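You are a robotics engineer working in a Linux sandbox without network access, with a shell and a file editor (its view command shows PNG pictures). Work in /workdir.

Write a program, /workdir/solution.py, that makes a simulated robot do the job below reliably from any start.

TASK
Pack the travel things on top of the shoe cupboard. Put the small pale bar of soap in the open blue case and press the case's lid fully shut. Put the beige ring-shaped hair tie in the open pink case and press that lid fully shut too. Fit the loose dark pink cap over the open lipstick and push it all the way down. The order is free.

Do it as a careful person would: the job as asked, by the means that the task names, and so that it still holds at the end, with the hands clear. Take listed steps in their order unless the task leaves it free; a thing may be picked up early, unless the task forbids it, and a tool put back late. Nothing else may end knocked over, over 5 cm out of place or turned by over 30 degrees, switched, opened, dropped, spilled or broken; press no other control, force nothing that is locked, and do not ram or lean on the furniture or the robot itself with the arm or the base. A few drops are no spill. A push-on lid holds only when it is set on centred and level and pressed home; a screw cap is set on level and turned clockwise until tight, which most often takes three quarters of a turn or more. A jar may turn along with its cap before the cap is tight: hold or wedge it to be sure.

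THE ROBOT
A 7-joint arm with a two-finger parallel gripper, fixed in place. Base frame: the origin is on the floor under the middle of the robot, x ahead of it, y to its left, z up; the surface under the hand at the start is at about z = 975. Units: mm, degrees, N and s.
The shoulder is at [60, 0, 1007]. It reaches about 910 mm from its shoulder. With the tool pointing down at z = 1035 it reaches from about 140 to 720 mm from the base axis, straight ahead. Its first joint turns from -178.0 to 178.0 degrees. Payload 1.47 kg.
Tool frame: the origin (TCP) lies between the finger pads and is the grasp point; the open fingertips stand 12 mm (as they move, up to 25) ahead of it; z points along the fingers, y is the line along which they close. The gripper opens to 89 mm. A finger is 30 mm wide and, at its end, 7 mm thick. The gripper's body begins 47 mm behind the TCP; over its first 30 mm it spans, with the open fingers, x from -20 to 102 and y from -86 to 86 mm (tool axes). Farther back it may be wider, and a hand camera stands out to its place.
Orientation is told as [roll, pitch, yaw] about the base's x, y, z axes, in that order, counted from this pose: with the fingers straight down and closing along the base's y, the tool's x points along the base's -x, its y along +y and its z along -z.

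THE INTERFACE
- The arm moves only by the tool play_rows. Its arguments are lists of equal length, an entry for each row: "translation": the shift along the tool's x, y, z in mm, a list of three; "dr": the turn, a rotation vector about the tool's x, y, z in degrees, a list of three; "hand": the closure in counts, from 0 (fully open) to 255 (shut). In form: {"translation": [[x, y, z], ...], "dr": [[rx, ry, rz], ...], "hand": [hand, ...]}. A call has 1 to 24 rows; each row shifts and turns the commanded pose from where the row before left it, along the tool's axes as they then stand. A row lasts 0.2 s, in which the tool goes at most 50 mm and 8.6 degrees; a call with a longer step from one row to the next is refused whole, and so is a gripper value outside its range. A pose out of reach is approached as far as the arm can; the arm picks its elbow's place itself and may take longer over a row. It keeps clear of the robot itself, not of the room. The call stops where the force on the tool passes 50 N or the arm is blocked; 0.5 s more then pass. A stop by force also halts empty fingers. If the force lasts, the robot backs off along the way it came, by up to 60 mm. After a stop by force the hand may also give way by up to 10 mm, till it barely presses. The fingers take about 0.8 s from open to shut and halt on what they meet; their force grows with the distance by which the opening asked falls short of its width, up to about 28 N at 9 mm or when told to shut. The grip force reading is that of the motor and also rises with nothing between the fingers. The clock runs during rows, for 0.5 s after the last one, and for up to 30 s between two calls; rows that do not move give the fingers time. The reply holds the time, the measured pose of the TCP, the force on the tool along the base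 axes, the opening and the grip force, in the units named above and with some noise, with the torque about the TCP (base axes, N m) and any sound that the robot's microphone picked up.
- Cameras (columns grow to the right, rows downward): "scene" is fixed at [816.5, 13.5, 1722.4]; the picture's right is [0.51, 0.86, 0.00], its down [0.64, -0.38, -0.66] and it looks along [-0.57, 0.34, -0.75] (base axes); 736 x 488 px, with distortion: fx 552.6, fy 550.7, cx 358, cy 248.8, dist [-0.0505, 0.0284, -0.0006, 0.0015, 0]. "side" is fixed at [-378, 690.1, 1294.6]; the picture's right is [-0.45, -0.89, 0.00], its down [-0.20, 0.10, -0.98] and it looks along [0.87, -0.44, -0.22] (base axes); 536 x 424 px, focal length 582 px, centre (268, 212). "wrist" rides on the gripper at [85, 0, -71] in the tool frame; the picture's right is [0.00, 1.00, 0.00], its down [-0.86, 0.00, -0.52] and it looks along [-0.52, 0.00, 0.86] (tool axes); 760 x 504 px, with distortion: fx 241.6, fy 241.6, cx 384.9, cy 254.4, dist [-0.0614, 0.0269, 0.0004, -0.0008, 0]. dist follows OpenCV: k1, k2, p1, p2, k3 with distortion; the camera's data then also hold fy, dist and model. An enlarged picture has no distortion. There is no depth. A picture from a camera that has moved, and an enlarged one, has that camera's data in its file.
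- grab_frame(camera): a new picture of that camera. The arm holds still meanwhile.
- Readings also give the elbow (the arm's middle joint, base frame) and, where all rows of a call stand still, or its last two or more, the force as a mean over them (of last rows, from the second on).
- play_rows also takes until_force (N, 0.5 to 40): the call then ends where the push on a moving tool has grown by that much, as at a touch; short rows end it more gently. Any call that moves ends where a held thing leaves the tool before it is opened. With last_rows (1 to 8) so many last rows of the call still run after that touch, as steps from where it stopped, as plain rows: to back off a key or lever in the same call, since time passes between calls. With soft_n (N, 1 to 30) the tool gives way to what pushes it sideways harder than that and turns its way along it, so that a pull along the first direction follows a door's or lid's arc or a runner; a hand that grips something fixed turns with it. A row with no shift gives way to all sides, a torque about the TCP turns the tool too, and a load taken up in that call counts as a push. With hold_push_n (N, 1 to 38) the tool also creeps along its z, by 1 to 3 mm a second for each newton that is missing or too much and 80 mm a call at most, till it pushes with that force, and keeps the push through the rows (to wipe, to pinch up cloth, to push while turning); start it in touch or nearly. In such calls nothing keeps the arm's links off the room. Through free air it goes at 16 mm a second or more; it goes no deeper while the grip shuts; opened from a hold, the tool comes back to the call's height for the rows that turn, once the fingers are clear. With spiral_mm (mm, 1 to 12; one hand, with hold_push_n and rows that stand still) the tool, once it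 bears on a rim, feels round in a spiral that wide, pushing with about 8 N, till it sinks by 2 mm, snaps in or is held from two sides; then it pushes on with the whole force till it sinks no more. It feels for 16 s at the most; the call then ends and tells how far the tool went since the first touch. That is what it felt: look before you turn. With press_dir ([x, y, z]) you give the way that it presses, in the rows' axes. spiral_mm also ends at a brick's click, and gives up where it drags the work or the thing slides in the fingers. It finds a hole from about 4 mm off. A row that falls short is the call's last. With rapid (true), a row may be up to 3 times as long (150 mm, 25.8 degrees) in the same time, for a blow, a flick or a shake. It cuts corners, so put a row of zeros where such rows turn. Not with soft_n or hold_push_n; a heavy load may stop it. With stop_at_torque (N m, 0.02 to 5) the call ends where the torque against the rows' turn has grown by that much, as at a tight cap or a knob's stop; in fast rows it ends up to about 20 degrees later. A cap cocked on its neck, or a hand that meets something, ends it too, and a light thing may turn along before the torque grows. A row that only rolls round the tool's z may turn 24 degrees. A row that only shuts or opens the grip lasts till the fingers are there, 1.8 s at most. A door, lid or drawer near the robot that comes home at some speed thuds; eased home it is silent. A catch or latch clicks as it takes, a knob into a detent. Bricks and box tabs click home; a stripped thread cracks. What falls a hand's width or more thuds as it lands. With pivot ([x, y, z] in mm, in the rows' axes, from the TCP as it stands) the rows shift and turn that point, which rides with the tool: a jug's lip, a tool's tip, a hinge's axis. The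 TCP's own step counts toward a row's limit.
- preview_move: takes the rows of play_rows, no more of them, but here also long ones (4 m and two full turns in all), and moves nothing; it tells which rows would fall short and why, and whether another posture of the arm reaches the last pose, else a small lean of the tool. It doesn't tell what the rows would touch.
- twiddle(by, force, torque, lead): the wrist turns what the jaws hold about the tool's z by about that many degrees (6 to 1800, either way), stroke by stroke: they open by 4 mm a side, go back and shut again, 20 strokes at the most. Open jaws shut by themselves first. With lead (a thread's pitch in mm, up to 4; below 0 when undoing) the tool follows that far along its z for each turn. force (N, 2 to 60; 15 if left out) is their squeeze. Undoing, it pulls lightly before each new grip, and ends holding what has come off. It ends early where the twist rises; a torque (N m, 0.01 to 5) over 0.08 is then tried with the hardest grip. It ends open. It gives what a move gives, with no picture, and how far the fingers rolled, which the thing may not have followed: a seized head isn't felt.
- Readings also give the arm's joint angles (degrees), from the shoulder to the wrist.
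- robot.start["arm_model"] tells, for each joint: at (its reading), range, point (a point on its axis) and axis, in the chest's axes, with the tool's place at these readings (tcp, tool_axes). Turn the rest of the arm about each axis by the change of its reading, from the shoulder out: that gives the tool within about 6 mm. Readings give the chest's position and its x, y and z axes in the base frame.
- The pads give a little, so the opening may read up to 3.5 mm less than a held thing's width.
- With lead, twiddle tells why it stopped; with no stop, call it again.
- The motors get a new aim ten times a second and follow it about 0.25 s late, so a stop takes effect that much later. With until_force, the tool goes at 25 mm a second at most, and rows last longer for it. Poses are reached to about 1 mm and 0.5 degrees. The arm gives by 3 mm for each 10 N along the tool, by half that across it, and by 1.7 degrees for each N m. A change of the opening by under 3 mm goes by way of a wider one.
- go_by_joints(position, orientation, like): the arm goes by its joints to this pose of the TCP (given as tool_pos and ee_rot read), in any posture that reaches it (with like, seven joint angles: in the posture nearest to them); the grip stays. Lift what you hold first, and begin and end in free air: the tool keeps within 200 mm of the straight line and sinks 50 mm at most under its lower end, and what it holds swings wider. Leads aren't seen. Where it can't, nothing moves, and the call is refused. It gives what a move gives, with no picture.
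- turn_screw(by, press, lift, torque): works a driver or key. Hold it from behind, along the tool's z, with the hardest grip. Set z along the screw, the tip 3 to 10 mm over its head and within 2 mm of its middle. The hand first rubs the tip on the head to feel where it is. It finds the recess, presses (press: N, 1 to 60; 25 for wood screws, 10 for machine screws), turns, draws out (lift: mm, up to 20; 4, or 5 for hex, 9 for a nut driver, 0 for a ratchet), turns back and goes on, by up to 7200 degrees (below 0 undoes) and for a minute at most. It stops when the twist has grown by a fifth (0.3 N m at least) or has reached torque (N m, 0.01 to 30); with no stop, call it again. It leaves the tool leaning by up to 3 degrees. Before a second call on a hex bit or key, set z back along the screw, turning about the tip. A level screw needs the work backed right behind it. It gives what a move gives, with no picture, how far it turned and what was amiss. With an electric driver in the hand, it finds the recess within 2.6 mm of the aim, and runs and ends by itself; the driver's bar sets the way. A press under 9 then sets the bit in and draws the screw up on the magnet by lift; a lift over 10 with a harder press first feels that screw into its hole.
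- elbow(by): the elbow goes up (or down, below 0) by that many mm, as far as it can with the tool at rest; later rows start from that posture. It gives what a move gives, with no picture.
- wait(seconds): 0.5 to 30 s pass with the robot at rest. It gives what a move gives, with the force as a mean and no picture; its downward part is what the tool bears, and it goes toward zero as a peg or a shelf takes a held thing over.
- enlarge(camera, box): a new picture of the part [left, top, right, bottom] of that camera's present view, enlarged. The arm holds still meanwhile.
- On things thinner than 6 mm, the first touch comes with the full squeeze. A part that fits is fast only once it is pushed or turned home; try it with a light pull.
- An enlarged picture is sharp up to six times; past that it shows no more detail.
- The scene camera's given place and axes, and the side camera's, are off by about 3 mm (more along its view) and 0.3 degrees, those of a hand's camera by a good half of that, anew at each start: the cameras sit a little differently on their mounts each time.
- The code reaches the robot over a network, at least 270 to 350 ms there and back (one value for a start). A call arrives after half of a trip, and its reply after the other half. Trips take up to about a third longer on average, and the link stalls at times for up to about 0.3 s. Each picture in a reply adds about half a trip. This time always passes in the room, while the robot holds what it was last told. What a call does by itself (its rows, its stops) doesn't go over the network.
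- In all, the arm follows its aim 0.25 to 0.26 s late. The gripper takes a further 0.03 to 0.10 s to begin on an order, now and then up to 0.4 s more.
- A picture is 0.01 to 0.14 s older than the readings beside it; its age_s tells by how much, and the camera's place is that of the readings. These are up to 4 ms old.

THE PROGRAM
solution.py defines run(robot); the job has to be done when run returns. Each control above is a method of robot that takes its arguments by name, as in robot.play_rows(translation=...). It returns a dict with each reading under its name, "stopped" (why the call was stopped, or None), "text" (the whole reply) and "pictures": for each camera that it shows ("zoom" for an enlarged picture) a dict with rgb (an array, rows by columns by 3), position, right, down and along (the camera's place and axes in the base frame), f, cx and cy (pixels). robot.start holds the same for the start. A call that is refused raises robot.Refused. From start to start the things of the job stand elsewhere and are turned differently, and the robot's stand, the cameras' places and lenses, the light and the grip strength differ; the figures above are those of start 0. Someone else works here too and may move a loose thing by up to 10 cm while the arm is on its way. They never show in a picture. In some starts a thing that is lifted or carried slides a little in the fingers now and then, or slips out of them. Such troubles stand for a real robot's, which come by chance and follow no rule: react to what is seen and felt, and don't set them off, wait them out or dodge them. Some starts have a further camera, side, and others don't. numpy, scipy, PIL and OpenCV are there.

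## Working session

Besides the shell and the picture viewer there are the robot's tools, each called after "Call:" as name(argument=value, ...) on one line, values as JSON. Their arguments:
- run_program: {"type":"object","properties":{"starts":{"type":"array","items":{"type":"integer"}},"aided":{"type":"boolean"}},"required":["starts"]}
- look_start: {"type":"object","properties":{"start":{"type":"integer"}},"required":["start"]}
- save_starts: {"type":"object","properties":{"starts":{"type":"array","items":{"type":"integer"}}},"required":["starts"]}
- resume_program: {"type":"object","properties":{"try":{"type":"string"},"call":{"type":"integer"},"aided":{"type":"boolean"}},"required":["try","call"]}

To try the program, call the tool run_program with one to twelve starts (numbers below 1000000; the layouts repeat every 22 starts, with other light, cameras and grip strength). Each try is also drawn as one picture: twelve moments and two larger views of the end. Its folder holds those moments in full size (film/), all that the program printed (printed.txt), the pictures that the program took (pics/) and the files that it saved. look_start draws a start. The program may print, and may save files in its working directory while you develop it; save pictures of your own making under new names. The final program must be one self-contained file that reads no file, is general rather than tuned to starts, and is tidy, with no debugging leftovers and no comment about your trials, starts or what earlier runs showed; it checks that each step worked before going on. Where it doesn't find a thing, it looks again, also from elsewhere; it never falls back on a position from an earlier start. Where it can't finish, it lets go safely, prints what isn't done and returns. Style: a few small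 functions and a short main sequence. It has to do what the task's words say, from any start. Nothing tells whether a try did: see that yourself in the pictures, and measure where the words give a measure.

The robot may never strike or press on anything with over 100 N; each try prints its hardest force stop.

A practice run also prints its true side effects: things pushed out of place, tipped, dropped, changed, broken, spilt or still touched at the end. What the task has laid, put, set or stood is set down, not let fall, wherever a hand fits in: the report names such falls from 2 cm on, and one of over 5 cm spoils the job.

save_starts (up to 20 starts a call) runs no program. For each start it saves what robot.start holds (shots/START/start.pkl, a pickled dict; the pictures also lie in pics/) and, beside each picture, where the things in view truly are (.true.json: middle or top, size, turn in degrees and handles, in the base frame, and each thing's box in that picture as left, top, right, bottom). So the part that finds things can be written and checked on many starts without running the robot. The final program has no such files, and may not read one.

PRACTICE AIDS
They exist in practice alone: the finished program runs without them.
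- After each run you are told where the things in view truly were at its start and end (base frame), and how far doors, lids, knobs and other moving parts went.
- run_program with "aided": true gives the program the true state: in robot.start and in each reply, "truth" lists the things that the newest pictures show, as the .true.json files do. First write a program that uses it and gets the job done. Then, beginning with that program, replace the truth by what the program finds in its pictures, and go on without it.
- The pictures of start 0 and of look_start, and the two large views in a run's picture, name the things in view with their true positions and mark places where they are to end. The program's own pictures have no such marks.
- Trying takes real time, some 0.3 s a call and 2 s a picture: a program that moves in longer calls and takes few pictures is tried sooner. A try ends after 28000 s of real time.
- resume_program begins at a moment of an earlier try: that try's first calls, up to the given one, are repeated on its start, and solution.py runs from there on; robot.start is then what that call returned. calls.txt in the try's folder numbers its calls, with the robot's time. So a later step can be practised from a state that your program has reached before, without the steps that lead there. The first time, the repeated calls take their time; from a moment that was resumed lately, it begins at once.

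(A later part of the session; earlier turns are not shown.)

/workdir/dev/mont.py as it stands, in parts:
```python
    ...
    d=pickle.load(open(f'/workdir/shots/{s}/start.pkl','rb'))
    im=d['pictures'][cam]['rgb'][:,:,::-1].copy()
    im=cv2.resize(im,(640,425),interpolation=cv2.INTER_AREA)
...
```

View /workdir/dev/m1.png

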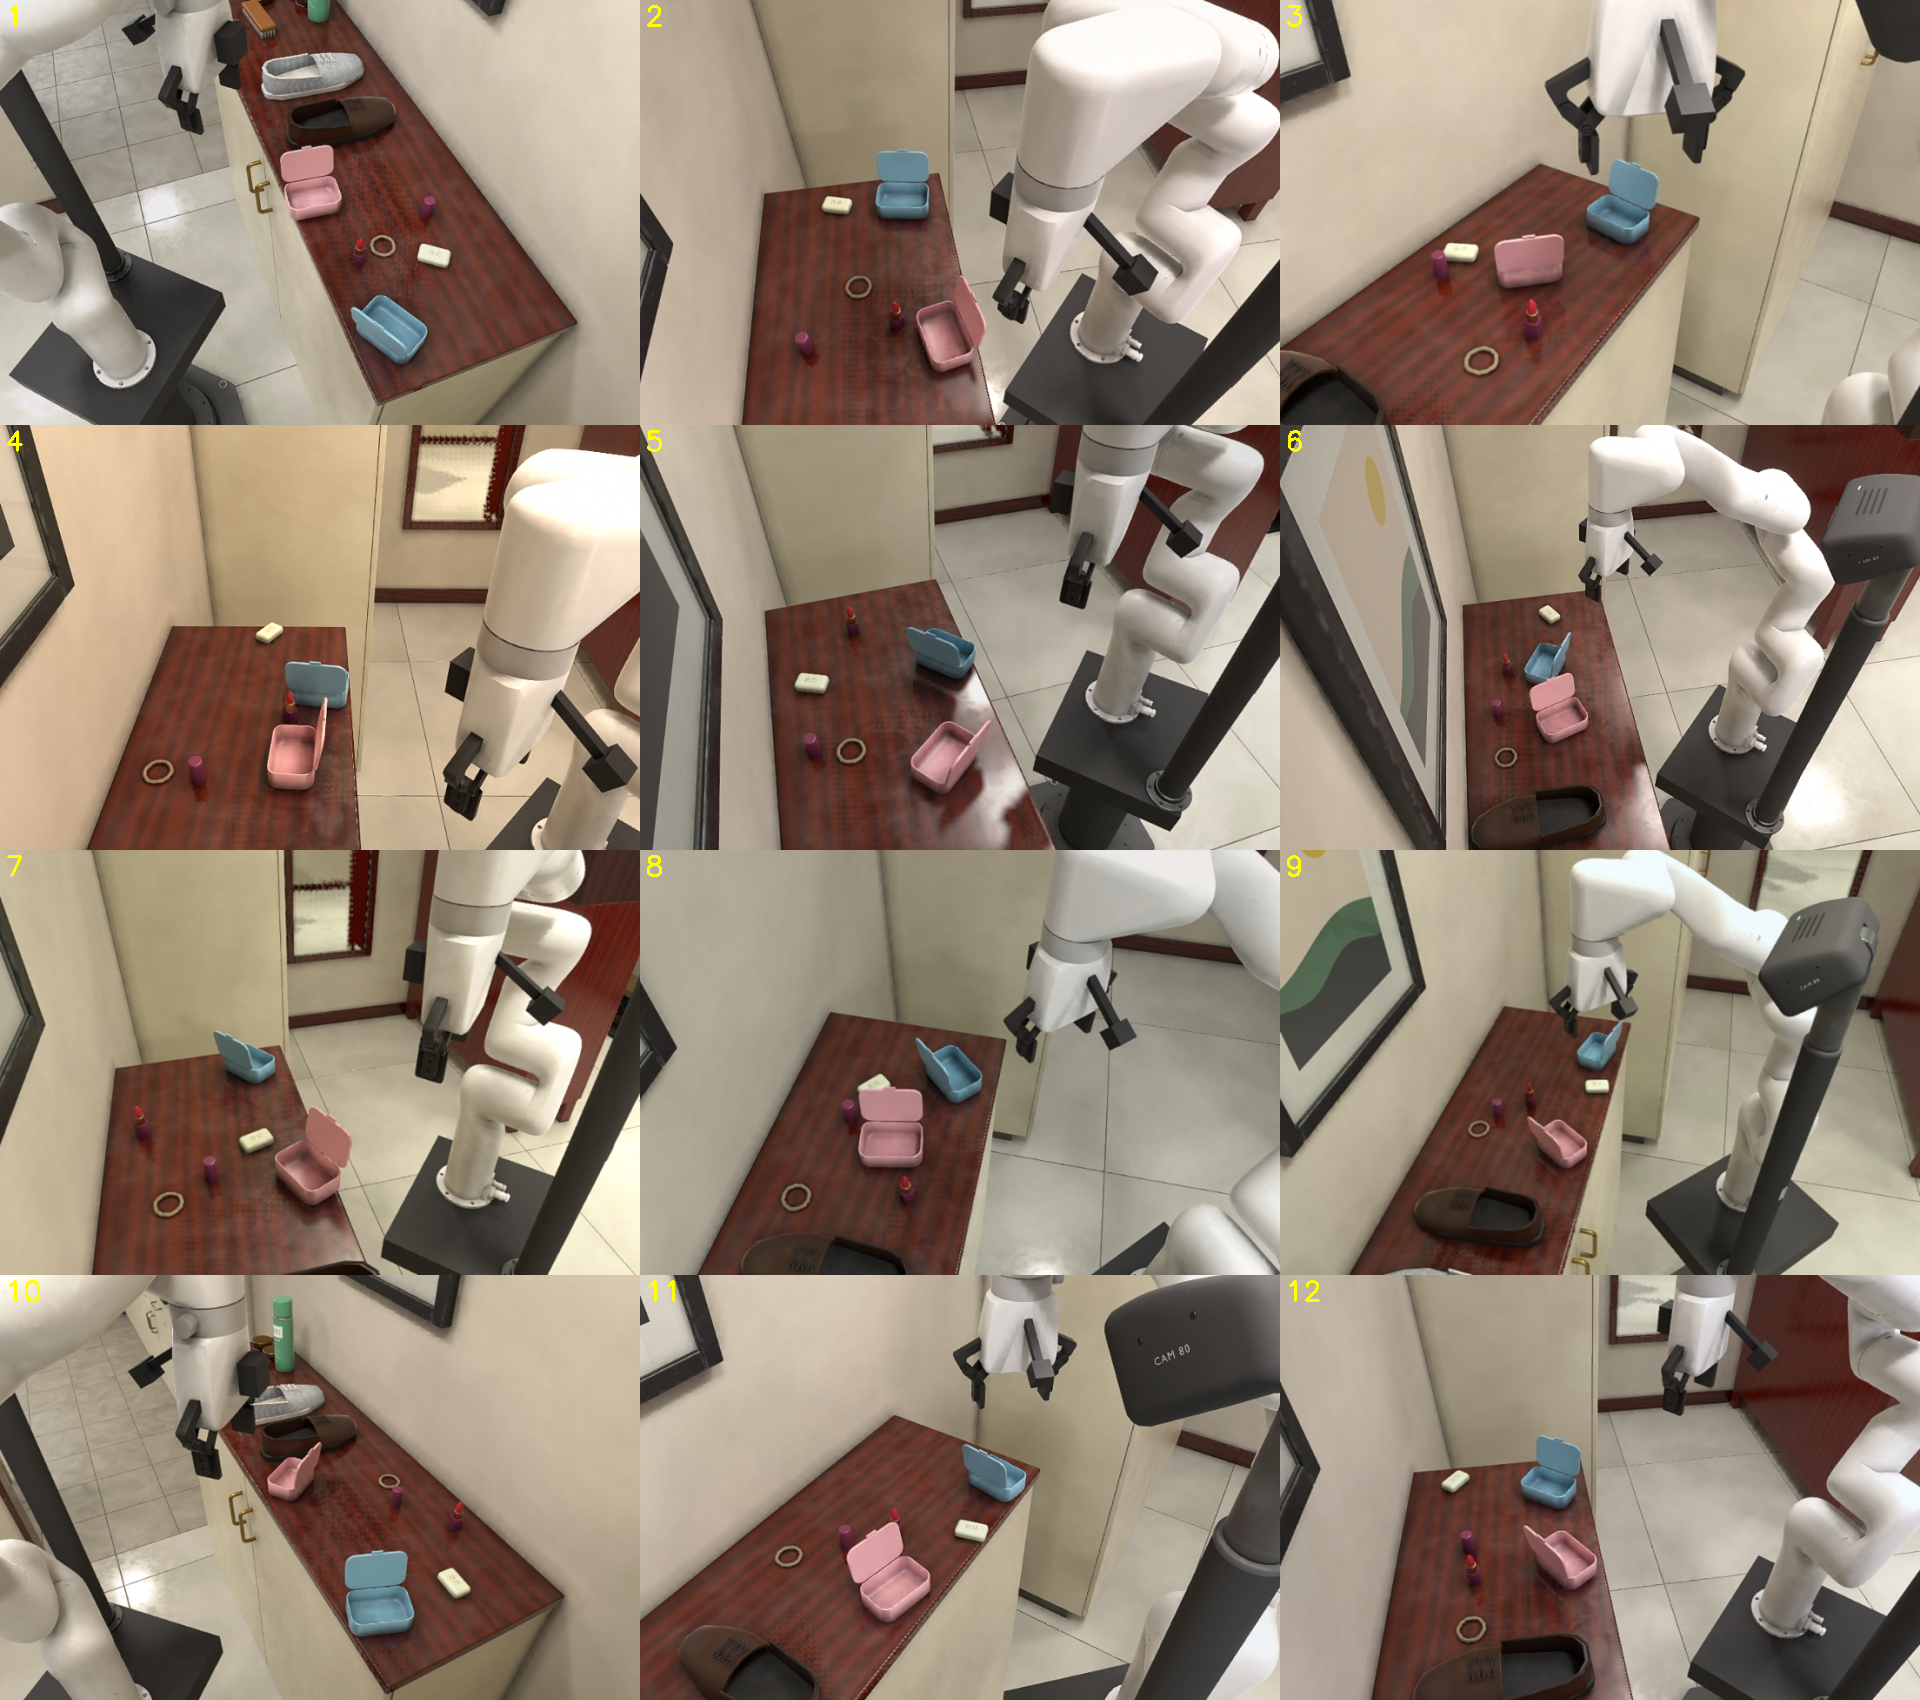

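View /workdir/dev/m2.png

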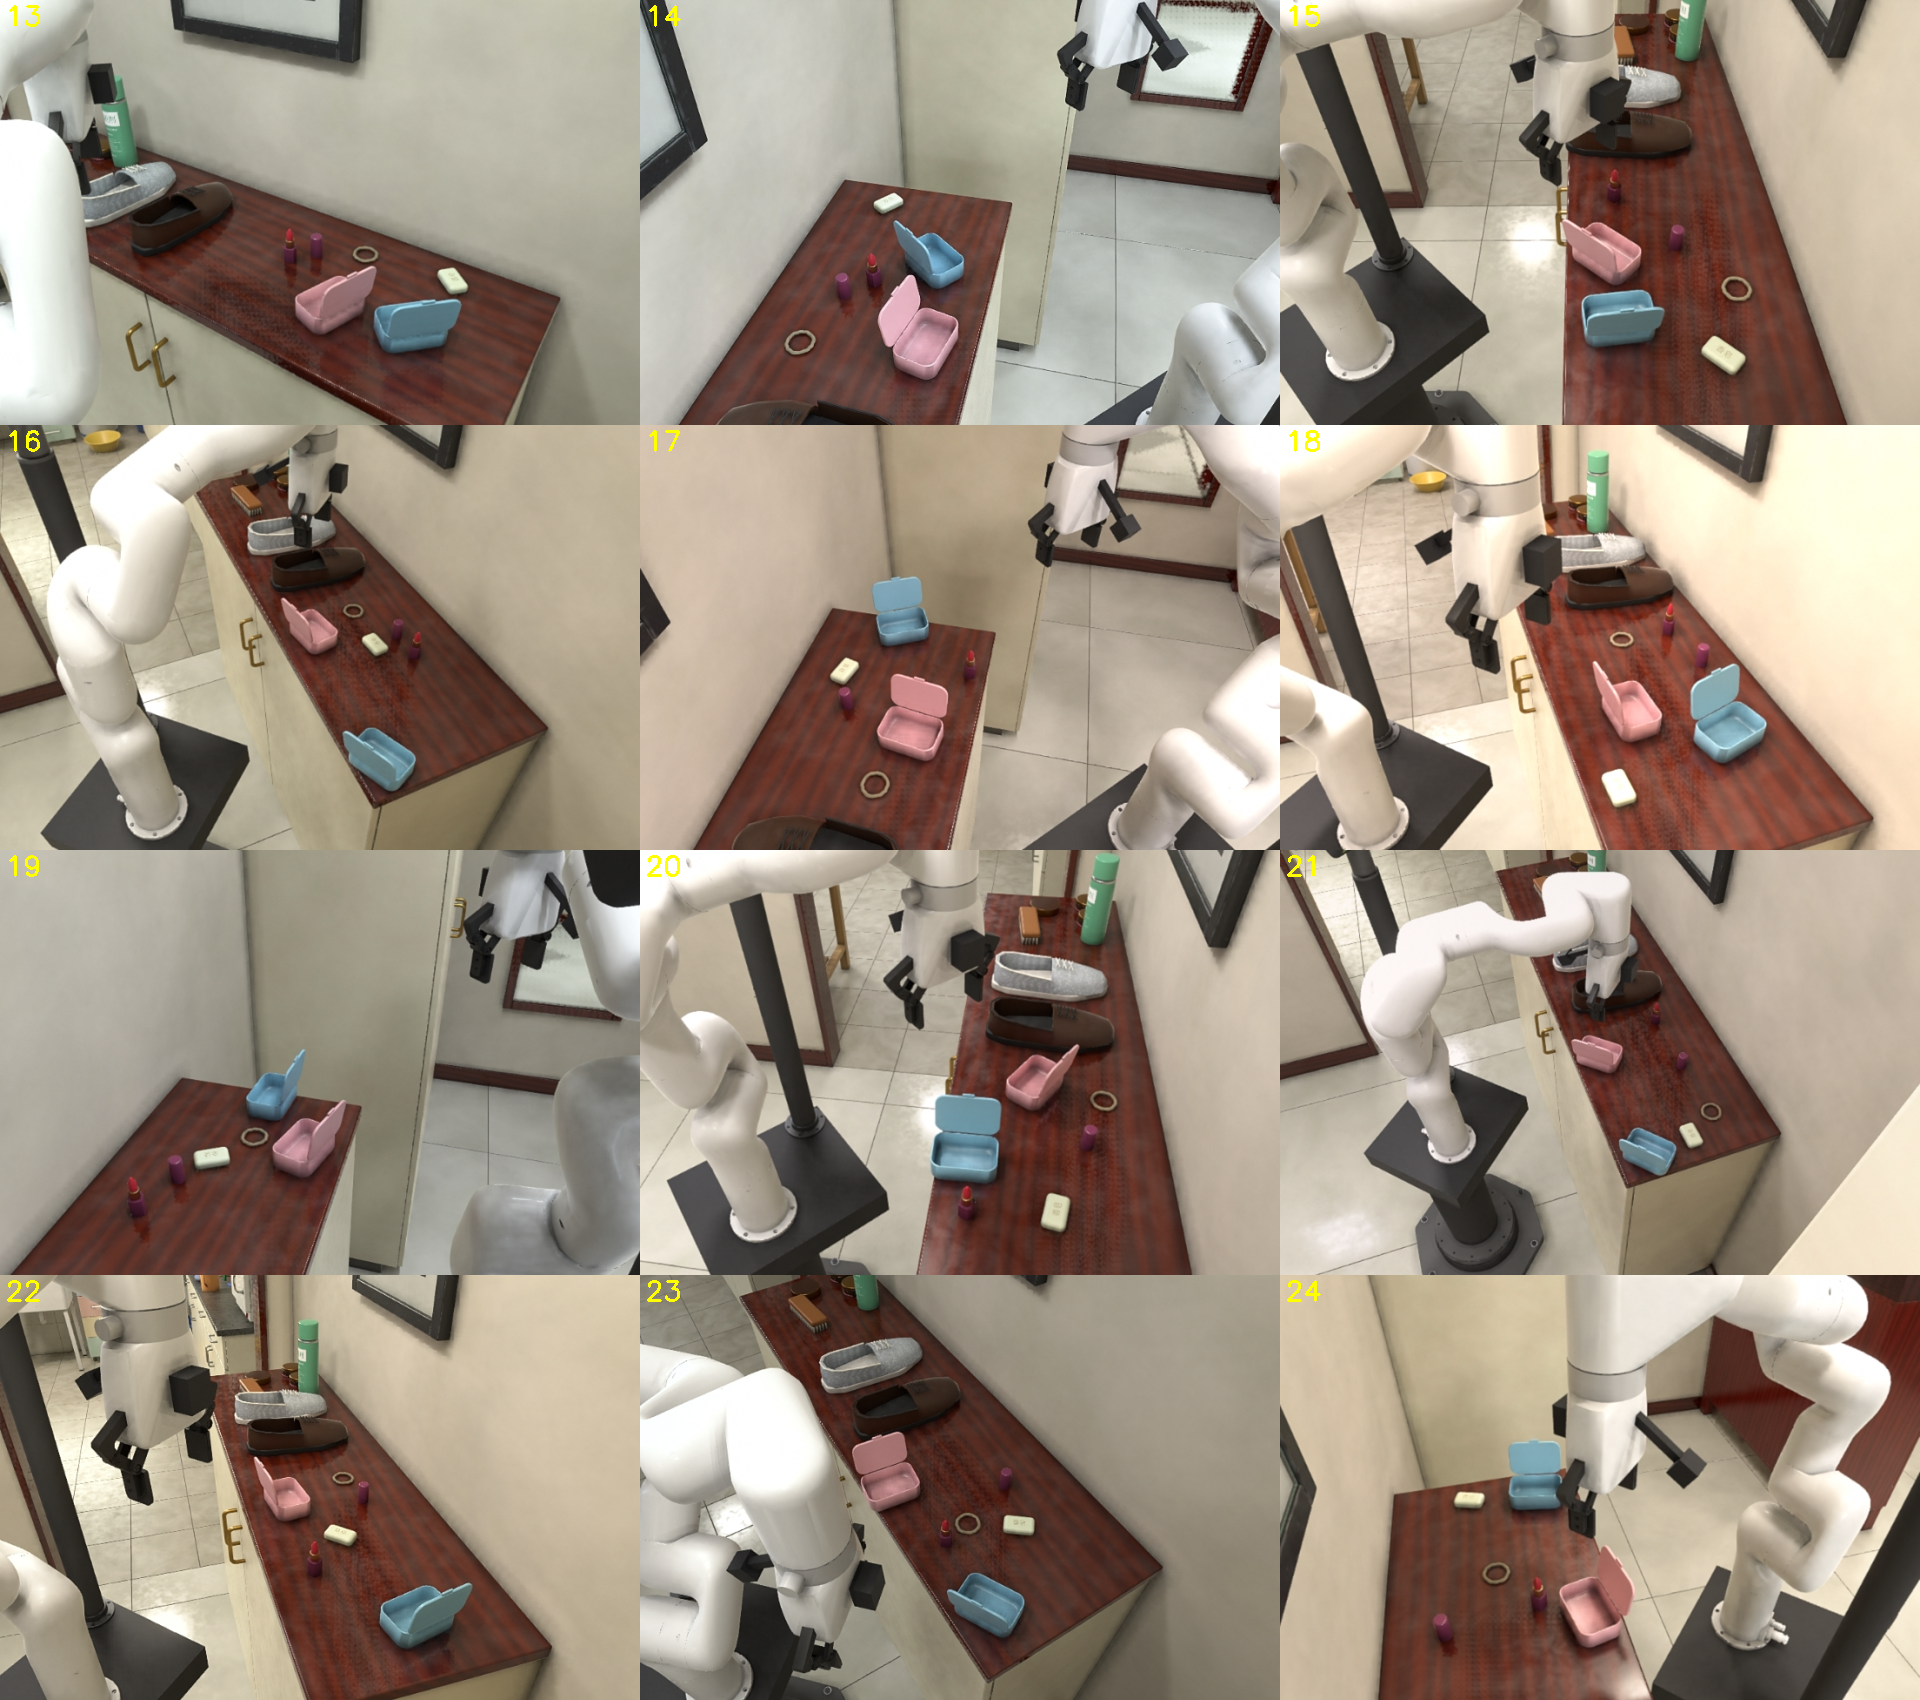

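```bash
cd /workdir; cat > dev/base.py <<'E'
import numpy as np, cv2, pickle
from scipy.spatial.transform import Rotation as Rot
FLIP=np.diag([-1.,1.,-1.])
def rot(rpy): return Rot.from_euler('xyz',rpy,degrees=True).as_matrix()@FLIP
def project(cam,P):
    P=np.asarray(P,float); d=P-cam['position']
    z=d@cam['along']; x=d@cam['right']/z; y=d@cam['down']/z
    if cam.get('dist') is not None:
        k1,k2,p1,p2,k3=cam['dist']; r=x*x+y*y; g=1+r*(k1+r*(k2+r*k3))
        x,y=x*g+2*p1*x*y+p2*(r+2*x*x), y*g+p1*(r+2*y*y)+2*p2*x*y
    return np.stack([cam['f']*x+cam['cx'],cam.get('fy',cam['f'])*y+cam['cy']],-1)
class Arm:
    def __init__(s,robot):
        s.robot=robot; s.r=robot.start; s.hand=0; s.log=[]
    @property
    def pos(s): return np.array(s.r['tool_pos'])
    @property
    def R(s): return rot(s.r['ee_rot'])
    def yaw(s):
        j=s.r['joint angles']; y=s.r['ee_rot'][2]; g=j[0]+j[2]-180-j[6]
        return y+360*round((g-y)/360)
    def go(s,p=None,yaw=None,hand=None,step=40,tilt=0,still=0,**kw):
        p0=s.pos; R0=s.R; y0=s.yaw()
        p=p0 if p is None else np.array(p,float); yaw=y0 if yaw is None else yaw
        if hand is not None: s.hand=hand
        n=int(max(1,np.ceil(np.linalg.norm(p-p0)/step),np.ceil(abs(yaw-y0)/7)))
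        t0=Rot.from_matrix(rot([0,0,y0]).T@R0).as_rotvec(); t1=np.radians([0,tilt,0])
        n=max(n,int(np.ceil(np.degrees(np.linalg.norm(t1-t0))/4)))
        T=[];D=[];Rp=R0
        for i in range(1,n+1):
            a=i/n; Rn=rot([0,0,y0+(yaw-y0)*a])@Rot.from_rotvec(t0+(t1-t0)*a).as_matrix()
            T.append((Rp.T@(p-p0)/n).tolist()); D.append(Rot.from_matrix(Rp.T@Rn).as_rotvec(degrees=True).tolist()); Rp=Rn
        T+=[[0,0,0]]*still; D+=[[0,0,0]]*still
        for i in range(0,len(T),24):
            s.r=s.robot.play_rows(translation=T[i:i+24],dr=D[i:i+24],hand=[int(s.hand)]*len(T[i:i+24]),**kw)
            if s.r['stopped']: break
        print('go',np.round(p,1),round(yaw,1),s.hand,'->',s.r['tool_pos'],s.r['ee_rot'],'F',s.r['ft_force'],'gap',s.r['finger_gap'],s.r['finger_force'],s.r['stopped'],s.r['joint angles'])
        return s.r
    def shot(s,cam,name):
        r=s.robot.grab_frame(camera=cam); p=r['pictures'][cam]; s.keep(name,p,r); return p
    def zoom(s,camname,cam,P,half,name):
        c=project(cam,P); h,w=cam['rgb'].shape[:2]; hh=half*h/w
        box=[int(max(0,c[0]-half)),int(max(0,c[1]-hh)),int(min(w,c[0]+half)),int(min(h,c[1]+hh))]
        r=s.robot.enlarge(camera=camname,box=box); p=r['pictures']['zoom']; s.keep(name,p,r); print(name,box,p['rgb'].shape,p['f'],p['cx'],p['cy']); return p
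    def keep(s,name,p,r):
        pickle.dump((p,{k:v for k,v in r.items() if k!='pictures'}),open(name+'.pkl','wb'))
        cv2.imwrite('x_'+name+'.png',p['rgb'][:,:,::-1])
E
cat dev/base.py > solution.py; cat >> solution.py <<'E'
def run(robot):
    a=Arm(robot); T=robot.start['truth']; print(T)
    g=lambda n:[t for t in T if t['name']==n][0]
    side=robot.start['pictures']['side']
    v=side['along']; vy=np.degrees(np.arctan2(v[1],v[0]))
    a.go([250,330,1200],vy); print(a.r['text']); print(list(a.r['pictures']))
    for h in [0,60,100,150,200,255]:
        a.go(hand=h,still=6)
        a.zoom('side',side,a.pos+[0,0,40],110,f'grip{h}')
    a.go(None,vy-90,hand=100,still=5)
    a.zoom('side',side,a.pos+[0,0,70],150,f'gripside')
    a.shot('side','gs')
    a.go(None,0,hand=0)
    for n in ['lipstick','lipstick cap','guest soap','hair tie']:
        c=np.array(g(n)['centre'])
        a.zoom('side',side,c,45,'s_'+n.replace(' ','_'))
    for n,z in [('lipstick',1085),('lipstick cap',1075),('guest soap',1090),('hair tie',1080)]:
        c=np.array(g(n)['centre'])
        a.go([a.pos[0],a.pos[1],1150]); a.go([c[0],c[1],1150],0); a.go([c[0],c[1],z])
        w=a.shot('wrist','w_'+n.replace(' ','_'))
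        a.zoom('wrist',w,c,90,'z_'+n.replace(' ','_'))
    a.go([a.pos[0],a.pos[1],1150])
    for i,c in enumerate([[232,430,1010],[559,255,1010]]):
        a.zoom('side',side,c,70,f's_case{i}')
    a.go([232,430,1150],-127)
    w=a.shot('wrist','w_case')
    a.zoom('wrist',w,[232,430,1020],110,'z_case')
E
```

```text
(no output)
```

Call:
run_program(starts=[0], aided=true)

```text
start 0: the program ran to its end; ended at 64 s after 47 calls; force stops 0; side effects: none; picture: runs/003_start0/film.png
truly, at the start (base frame, mm): guest soap middle [370.0, 388.0, 984.0], turned 180.0 degrees; travel soap case top [559.0, 255.0, 978.0], turned -122.0 degrees; travel soap case lid middle [594.0, 234.0, 1047.0], turned to 100.0 degrees (shut 0.0, open 140.0); hair tie middle [286.0, 577.0, 978.0], turned -135.0 degrees; travel soap case top [232.0, 430.0, 978.0], turned 143.0 degrees; travel soap case lid middle [207.0, 398.0, 1047.0], turned to 100.0 degrees (shut 0.0, open 140.0); lipstick middle [372.0, 286.0, 1008.0], turned 68.0 degrees; travel soap case middle [232.0, 430.0, 993.0], turned 143.0 degrees; lipstick cap middle [356.0, 520.0, 996.0], turned -135.0 degrees; travel soap case middle [559.0, 255.0, 993.0], turned -122.0 degrees
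truly, at the end (base frame, mm): guest soap middle [370.0, 388.0, 984.0], turned 180.0 degrees; travel soap case top [559.0, 255.0, 978.0], turned -122.0 degrees; travel soap case lid middle [594.0, 234.0, 1047.0], turned to 100.0 degrees (shut 0.0, open 140.0); hair tie middle [286.0, 577.0, 978.0], turned -135.0 degrees; travel soap case top [232.0, 430.0, 978.0], turned 143.0 degrees; travel soap case lid middle [207.0, 398.0, 1047.0], turned to 100.0 degrees (shut 0.0, open 140.0); lipstick middle [372.0, 286.0, 1008.0], turned 68.0 degrees; travel soap case middle [232.0, 430.0, 993.0], turned 143.0 degrees; lipstick cap middle [356.0, 520.0, 996.0], turned -135.0 degrees; leather shoe middle [123.0, 669.0, 1009.0], turned 45.0 degrees; travel soap case middle [559.0, 255.0, 993.0], turned -122.0 degrees
truly, parts that move: travel soap case lid turns from 0 (shut) to 140 (open) degrees: 100 at the start, 100 to 100 on the way, 100 at the end; travel soap case lid turns from 0 (shut) to 140 (open) degrees: 100 at the start, 100 to 100 on the way, 100 at the end
2, -16.9, 7.2, 103.8, 1.7, 93.0, -121.6]
go [ 372.  286. 1150.] 0 0 -> [370.9, 286.3, 1152.0] [0.0, 0.1, 0.1] F [-0.4, 0.4, -0.5] gap 88.7 0.2 None [45.1, -8.5, -2.2, 95.6, -0.2, 92.9, -137.2]
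go [ 372.  286. 1085.] 0.1 0 -> [372.4, 286.6, 1083.6] [0.0, 0.1, 0.1] F [0.0, 0.1, -0.5] gap 88.7 0.0 None [44.7, -10.5, -1.9, 109.1, -0.3, 81.5, -137.2]
z_lipstick [295, 190, 475, 309] (505, 760, 3) 1007.7 378.9 273.1
go [ 372.4  286.6 1150. ] 0.1 0 -> [371.4, 284.8, 1147.5] [0.0, 0.1, 0.1] F [-1.2, -0.5, -0.5] gap 88.7 0.0 None [44.4, -8.9, -1.7, 96.8, -0.2, 92.1, -137.4]
go [ 356.  520. 1150.] 0 0 -> [359.2, 514.5, 1149.3] [0.0, 0.0, 0.1] F [-0.5, -0.4, -0.5] gap 88.7 0.1 None [59.2, 42.0, 2.3, 24.8, -1.6, 113.2, -119.8]
go [ 356.  520. 1075.] 0.1 0 -> [355.2, 518.8, 1073.3] [-0.1, 0.1, 0.1] F [0.5, -0.6, -0.6] gap 88.7 0.0 None [58.1, 26.6, 3.5, 63.8, -1.5, 89.7, -118.9]
z_lipstick_cap [297, 189, 477, 309] (505, 760, 3) 1003.5 370.6 275.1
go [ 355.2  518.8 1150. ] 0.1 0 -> [354.1, 515.0, 1152.3] [0.1, 0.0, 0.1] F [-0.8, -0.1, 0.7] gap 88.7 0.1 None [59.1, 40.5, 3.9, 27.0, -2.7, 112.5, -119.0]
go [ 370.  388. 1150.] 0 0 -> [367.5, 389.8, 1150.6] [0.3, -0.1, 0.1] F [0.3, -0.1, -0.3] gap 88.7 0.1 None [49.0, 6.2, 3.0, 79.3, -0.2, 94.2, -128.2]
go [ 370.  388. 1090.] 0.1 0 -> [371.4, 389.0, 1091.0] [-0.2, 0.2, 0.1] F [-0.6, -0.8, 0.2] gap 88.7 0.0 None [48.2, 4.5, 3.3, 91.2, -0.3, 84.6, -128.6]
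z_guest_soap [295, 169, 475, 289] (505, 760, 3) 1002.0 378.9 359.6
go [ 371.4  389.  1150. ] 0.1 0 -> [372.8, 388.2, 1148.3] [-0.2, -0.4, 0.1] F [0.8, 0.1, -0.4] gap 88.7 0.0 None [47.9, 6.7, 3.8, 79.0, -0.9, 94.3, -128.5]
go [ 286.  577. 1150.] 0 0 -> [301.6, 543.4, 1150.0] [0.0, 0.0, -0.1] F [-0.9, 0.3, 0.6] gap 88.7 0.1 None [65.0, 44.5, 4.7, 20.1, -3.6, 115.5, -113.1]
go [ 286.  577. 1080.] -0.1 0 -> [286.6, 578.4, 1079.0] [0.0, 0.0, -0.1] F [-0.5, 1.0, -0.2] gap 88.7 0.1 None [65.6, 35.3, 5.8, 49.3, -3.4, 95.6, -109.9]
z_hair_tie [294, 172, 474, 291] (505, 760, 3) 1005.2 383.3 349.5
go [ 286.6  578.4 1150. ] -0.1 0 -> [286.6, 578.6, 1112.2] [0.2, 0.0, 0.0] F [0.3, 0.8, -0.5] gap 88.7 0.0 None [67.6, 49.3, 5.6, 18.7, -4.5, 111.9, -110.4]
s_case0 [162, 265, 302, 376] (424, 536, 3) 2224.9 405.5 -202.5
s_case1 [179, 184, 319, 295] (424, 536, 3) 2224.9 340.6 107.0
go [ 232.  430. 1150.] -127 0 -> [233.3, 428.3, 1150.8] [0.2, 0.1, -127.2] F [0.0, 0.7, -0.1] gap 88.7 0.2 None [71.9, -0.8, -3.8, 87.5, -0.2, 93.2, 15.3]
z_case [271, 145, 491, 291] (505, 760, 3) 816.6 393.1 378.7
```

```bash
cd /workdir/runs/003_start0; ls . pics film; cat printed.txt | cut -c1-1500 | head -50; cat calls.txt | head -20
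```

```text
.:
calls.txt
film
film.png
grip0.pkl
grip100.pkl
grip150.pkl
grip200.pkl
grip255.pkl
grip60.pkl
gripside.pkl
gs.pkl
pics
printed.txt
s_case0.pkl
s_case1.pkl
s_guest_soap.pkl
s_hair_tie.pkl
s_lipstick.pkl
s_lipstick_cap.pkl
solution.py
w_case.pkl
w_guest_soap.pkl
w_hair_tie.pkl
w_lipstick.pkl
w_lipstick_cap.pkl
x_grip0.png
x_grip100.png
x_grip150.png
x_grip200.png
x_grip255.png
x_grip60.png
x_gripside.png
x_gs.png
x_s_case0.png
x_s_case1.png
x_s_guest_soap.png
x_s_hair_tie.png
x_s_lipstick.png
x_s_lipstick_cap.png
x_w_case.png
x_w_guest_soap.png
x_w_hair_tie.png
x_w_lipstick.png
x_w_lipstick_cap.png
x_z_case.png
x_z_guest_soap.png
x_z_hair_tie.png
x_z_lipstick.png
x_z_lipstick_cap.png
z_case.pkl
z_guest_soap.pkl
z_hair_tie.pkl
z_lipstick.pkl
z_lipstick_cap.pkl

film:
00_0s.png
01_7s.png
02_12s.png
03_18s.png
04_23s.png
05_29s.png
06_40s.png
07_47s.png
08_52s.png
09_58s.png
10_63s.png
11_64s.png

pics:
000_scene.json
000_scene.png
000_side.json
000_side.png
000_wrist.json
000_wrist.png
003_zoom.json
003_zoom.png
006_zoom.json
006_zoom.png
008_zoom.json
008_zoom.png
011_zoom.json
011_zoom.png
013_zoom.json
013_zoom.png
016_zoom.json
016_zoom.png
019_zoom.json
019_zoom.png
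020_side.json
020_side.png
023_zoom.json
023_zoom.png
024_zoom.json
024_zoom.png
025_zoom.json
025_zoom.png
026_zoom.json
026_zoom.png
031_wrist.json
031_wrist.png
032_zoom.json
032_zoom.png
037_wrist.json
037_wrist.png
038_zoom.json
038_zoom.png
043_wrist.json
043_wrist.png
044_zoom.json
044_zoom.png
049_wrist.json
049_wrist.png
050_zoom.json
050_zoom.png
052_zoom.json
052_zoom.png
053_zoom.json
053_zoom.png
056_wrist.json
056_wrist.png
058_zoom.json
058_zoom.png
[{'name': 'guest soap', 'centre': [370.0, 388.0, 984.0], 'size': [53.0, 32.0, 18.0], 'yaw': 180.0, 'tilt': 0, 'foot_top_z': [975.0, 993.0]}, {'name': 'travel soap case', 'top': [559.0, 255.0, 978.0], 'size': [90.0, 58.0], 'yaw': -122.0}, {'name': 'travel soap case lid', 'centre': [594.0, 234.0, 1047.0], 'handles': [[599.0, 230.0, 1083.0]], 'moves': 'turns', 'axis': [0.53, 0.85, 0.0], 'pivot': [588.0, 237.0, 1013.0], 'now': 100.0, 'shut_open': [0.0, 140.0]}, {'name': 'hair tie', 'centre': [286.0, 577.0, 978.0], 'size': [51.0, 44.0, 9.0], 'yaw': -135.0, 'tilt': 0, 'foot_top_z': [974.0, 982.0]}, {'name': 'travel soap case', 'top': [232.0, 430.0, 978.0], 'size': [90.0, 58.0], 'yaw': 143.0}, {'name': 'travel soap case lid', 'centre': [207.0, 398.0, 1047.0], 'handles': [[203.0, 392.0, 1083.0]], 'moves': 'turns', 'axis': [0.79, -0.61, 0.0], 'pivot': [211.0, 403.0, 1013.0], 'now': 100.0, 'shut_open': [0.0, 140.0]}, {'name': 'lipstick', 'centre': [372.0, 286.0, 1008.0], 'size': [21.0, 21.0, 66.0], 'yaw': 68.0, 'tilt': 0, 'foot_top_z': [975.0, 1041.0]}, {'name': 'travel soap case', 'centre': [232.0, 430.0, 993.0], 'size': [100.0, 68.0, 36.0], 'yaw': 143.0, 'tilt': 0, 'foot_top_z': [975.0, 1011.0]}, {'name': 'lipstick cap', 'centre': [356.0, 520.0, 996.0], 'size': [21.0, 20.0, 42.0], 'yaw': -135.0, 'tilt': 0, 'foot_top_z':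 [975.0, 1017.0]}, {'name': 'travel soap case', 'centre': [559.0, 255.0, 993.0], 'size': [100.0, 68.0, 36.0], 'yaw': -122.0, 'tilt': 0, 'foot_top_z': [975.0, 1011.0]}]
go [ 250.  330. 1200.] -26.8 0 -> [250.0, 330.2, 1201.3] [-0.2, -0.1, -26.9] F [-0.1, 0.3, 0.6] gap 88.7 0.0 None [50.4, -13.1, 7.8, 91.5, 1.7, 101.7, -94.7]
time: 1.5
tool_pos: [250.0, 330.2, 1201.3]
ee_rot: [-0.2, -0.1, -26.9]
ft_force: [-0.1, 0.3, 0.6]
wrist_torque: [0.04, 0.03, 0.0]
finger_gap: 88.7
finger_force: 0.0
joint angles: [50.4, -13.1, 7.8, 91.5, 1.7, 101.7, -94.7]
elbow: [45.2, -9.2, 1304.8]
joints allow a turn about the tool's z of: [280.0, -80.0]
chest position: [-0.1, 0.0, 1007.2]
chest axes: [[1.0, 0.0, 0.0], [0.0, 1.0, 0.0], [0.0, 0.0, 1.0]]
[]
go [ 250.   330.2 1201.3] -26.9 0 -> [250.0, 330.1, 1201.4] [-0.1, 0.0, -26.8] F [-0.3, -0.7, 0.0] gap 88.7 0.0 None [50.4, -13.2, 7.7, 91.5, 1.8, 101.6, -94.9]
grip0 [188, 38, 408, 212] (424, 536, 3) 1419.1 194.9 424.0
go [ 250.   330.1 1201.4] -26.8 60 -> [250.0, 330.0, 1201.4] [0.4, -0.1, -26.8] F [-0.3, -0.8, 0.5] gap 68.1 0.0 None [50.4, -13.7, 7.7, 92.1, 1.8, 101.0, -95.0]
grip60 [188, 38, 408, 212] (424, 536, 3) 1419.1 194.9 424.0
go [ 250.   330.  1201.4] -26.8 100 -> [250.2, 330.1, 1200.3] [-0.1, 0.0, -26.8] F [0.7, 0.6, 0.2] gap 53.9 0.0 None [50.4, -13.3, 7.7, 91.8, 1.8, 101.4, -94.9]
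grip100 [188, 39, 408, 213] (424, 536, 3) 1419.1 194.9 421.5
go [ 250.2  330.1 1200.3] -26.8 150 -> [250.2, 330.1, 1200.3] [-0.1, 0.0, -26.8] F [-0.3, 0.2, -0.1] gap 36.7 0.0 None [50.4, -13.3, 7.7, 91.8, 1.8, 101.4, -94.9]
grip150 [188, 39, 408, 213] (424, 536, 3) 1419.1 194.9 421.5
go [ 250.2  330.1 1200.3] -26.8 200 -> [250.2, 330.1, 1200.3] [-0.1, 0.0, -26.8] F [0.3, -0.7, 0.7] gap 18.9 0.0 None [50.4, -13.3, 7.7, 91.8, 1.8, 101.4, -94.9]
grip200 [188, 39, 408, 213] (424, 536, 3) 1419.1 194.9 421.5
go [ 250.2  330.1 1200.3] -26.8 255 -> [250.2, 330.1, 1200.3] [-0.1, 0.0, -26.8] F [-0.4, 0.6, 0.9] gap 0.0 23.2 None [50.4, -13.3, 7.7, 91.8, 1.8, 101.4, -94.9]
grip255 [188, 39, 408, 213] (424, 536, 3) 1419.1 194.9 421.5
go [ 250.2  330.1 1200.3] -116.8 100 -> [250.8, 330.3, 1199.5] [-0.2, 0.4, -116.9] F [-0.7, 0.4, -0.5] gap 54.0 0.2 None [39.1, -14.3, 16.4, 92.5, 4.4, 100.8, -7.2]
gripside [148, 0, 448, 220] (424, 536, 3) 1040.7 214.4 378.8
go [ 250.8  330.3 1199.5] 0 0 -> [249.9, 330.5, 1200.1] [0.1, 0.1, -0.1] F [-0.2, 0.3, -0.2] gap 88.7 0.1 None [51.3, -13.3, 7.0, 92.0, 1.8, 101.2, -121.4]
s_lipstick [237, 236, 327, 307] (424, 536, 3) 3468.9 184.6 -142.4
s_lipstick_cap [88, 273, 178, 345] (424, 536, 3) 3430.1 1063.0 -359.2
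s_guest_soap [176, 262, 266, 334] (424, 536, 3) 3430.1 544.8 -294.4
s_hair_tie [56, 316, 146, 387] (424, 536, 3) 3468.9 1262.6 -618.8
go [ 249.9  330.5 1150. ] -0.1 0 -> [249.4, 329.3, 1150.5] [-0.2, -0.3, -0.1] F [-0.1, -0.9, 1.4] gap 88.7 0.0 None [51.2, -16.9, 7.2, 103.8, 1.7, 93.0, -121.6]
go [ 372.  286. 1150.] 0 0 -> [370.9, 286.3, 1152.0] [0.0, 0.1, 0.1] F [-0.4, 0.4, -0.5] gap 88.7 0.2 None [45.1, -8.5, -2.2, 95.6, -0.2, 92.9, -137.2]
go [ 372.  286. 1085.] 0.1 0 -> [372.4, 286.6, 1083.6] [0.0, 0.1, 0.1] F [0.0, 0.1, -0.5] gap 88.7 0.0 None [44.7, -10.5, -1.9, 109.1, -0.3, 81.5, -137.2]
z_lipstick [295, 190, 475, 309] (505, 760, 3) 1007.7 378.9 273.1
go [ 372.4  286.6 1150. ] 0.1 0 -> [371.4, 284.8, 1147.5] [0.0, 0.1, 0.1] F [-1.2, -0.5, -0.5] gap 88.7 0.0 None [44.4, -8.9, -1.7, 96.8, -0.2, 92.1, -137.4]
go [ 356.  520. 1150.] 0 0 -> [359.2, 514.5, 1149.3] [0.0, 0.0, 0.1] F [-0.5, -0.4, -0.5] gap 88.7 0.1 None [59.2, 42.0, 2.3, 24.8, -1.6, 113.2, -119.8]
go [ 356.  520. 1075.] 0.1 0 -> [355.2, 518.8, 1073.3] [-0.1, 0.1, 0.1] F [0.5, -0.6, -0.6] gap 88.7 0.0 None [58.1, 26.6, 3.5, 63.8, -1.5, 89.7, -118.9]
z_lipstick_cap [297, 189, 477, 309] (505, 760, 3) 1003.5 370.6 275.1
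go [ 355.2  518.8 1150. ] 0.1 0 -> [354.1, 515.0, 1152.3] [0.1, 0.0, 0.1] F [-0.8, -0.1, 0.7] gap 88.7 0.1 None [59.1, 40.5, 3.9, 27.0, -2.7, 112.5, -119.0]
go [ 370.  388. 1150.] 0 0 -> [367.5, 389.8, 1150.6] [0.3, -0.1, 0.1] F [0.3, -0.1, -0.3] gap 88.7 0.1 None [49.0, 6.2, 3.0, 79.3, -0.2, 94.2, -128.2]
go [ 370.  388. 1090.] 0.1 0 -> [371.4, 389.0, 1091.0] [-0.2, 0.2, 0.1] F [-0.6, -0.8, 0.2] gap 88.7 0.0 None [48.2, 4.5, 3.3, 91.2, -0.3, 84.6, -128.6]
z_guest_soap [295, 169, 475, 289] (505, 760, 3) 1002.0 378.9 359.6
go [ 371.4  389.  1150. ] 0.1 0 -> [372.8, 388.2, 1148.3] [-0.2, -0.4, 0.1] F [0.8, 0.1, -0.4] gap 88.7 0.0 None [47.9, 6.7, 3.8, 79.0, -0.9, 94.3, -128.5]
go [ 286.  577. 1150.] 0 0 -> [301.6, 543.4, 1150.0] [0.0, 0.0, -0.1] F [-0.9, 0.3, 0.6] gap 88.7 0.1 None [65.0, 44.5, 4.7, 20.1, -3.6, 115.5, -113.1]
go [ 286.  577. 1080.] -0.1 0 -> [286.6, 578.4, 1079.0] [0.0, 0.0, -0.1] F [-0.5, 1.0, -0.2] gap 88.7 0.1 None [65.6, 35.3, 5.8, 49.3, -3.4, 95.6, -109.9]
z_hair_tie [294, 172, 474, 291] (505, 760, 3) 1005.2 383.3 349.5
1 1.5 s play_rows
2 3.8 s play_rows
3 4.2 s enlarge
4 6.6 s play_rows
5 7.1 s enlarge
6 9.6 s play_rows
7 9.9 s enlarge
8 12.4 s play_rows
9 12.9 s enlarge
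10 15.3 s play_rows
11 15.7 s enlarge
12 18.2 s play_rows
13 18.6 s enlarge
14 23.2 s play_rows
15 23.6 s enlarge
16 24.3 s grab_frame
17 28.8 s play_rows
18 29.2 s enlarge
19 29.8 s enlarge
20 30.4 s enlarge
```

```bash
cd /workdir; cat > dev/tile.py <<'E'
import sys,cv2,numpy as np
out=sys.argv[1]; n=int(sys.argv[2]); W=int(sys.argv[3]); fs=sys.argv[4:]
ims=[]
for f in fs:
    im=cv2.imread(f); h=int(im.shape[0]*W/im.shape[1]); im=cv2.resize(im,(W,h),interpolation=cv2.INTER_AREA if W<im.shape[1] else cv2.INTER_CUBIC)
    cv2.putText(im,f.split('/')[-1][:-4],(4,16),0,0.5,(0,255,255),1); ims.append(im)
H=max(i.shape[0] for i in ims)
ims=[np.vstack([i,np.zeros((H-i.shape[0],W,3),np.uint8)]) for i in ims]
while len(ims)%n: ims.append(ims[0]*0)
cv2.imwrite(out,np.vstack([np.hstack(ims[i:i+n]) for i in range(0,len(ims),n)]))
E
cd runs/003_start0; python3 ../../dev/tile.py ../../dev/t1.png 3 536 x_grip0.png x_grip100.png x_grip200.png x_grip255.png x_gripside.png x_s_lipstick.png x_s_lipstick_cap.png x_s_hair_tie.png x_s_case0.png;  python3 ../../dev/tile.py ../../dev/t2.png 2 760 x_w_lipstick.png x_z_lipstick.png x_z_lipstick_cap.png x_z_hair_tie.png x_z_guest_soap.png x_z_case.png
```

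```text
(no output)
```

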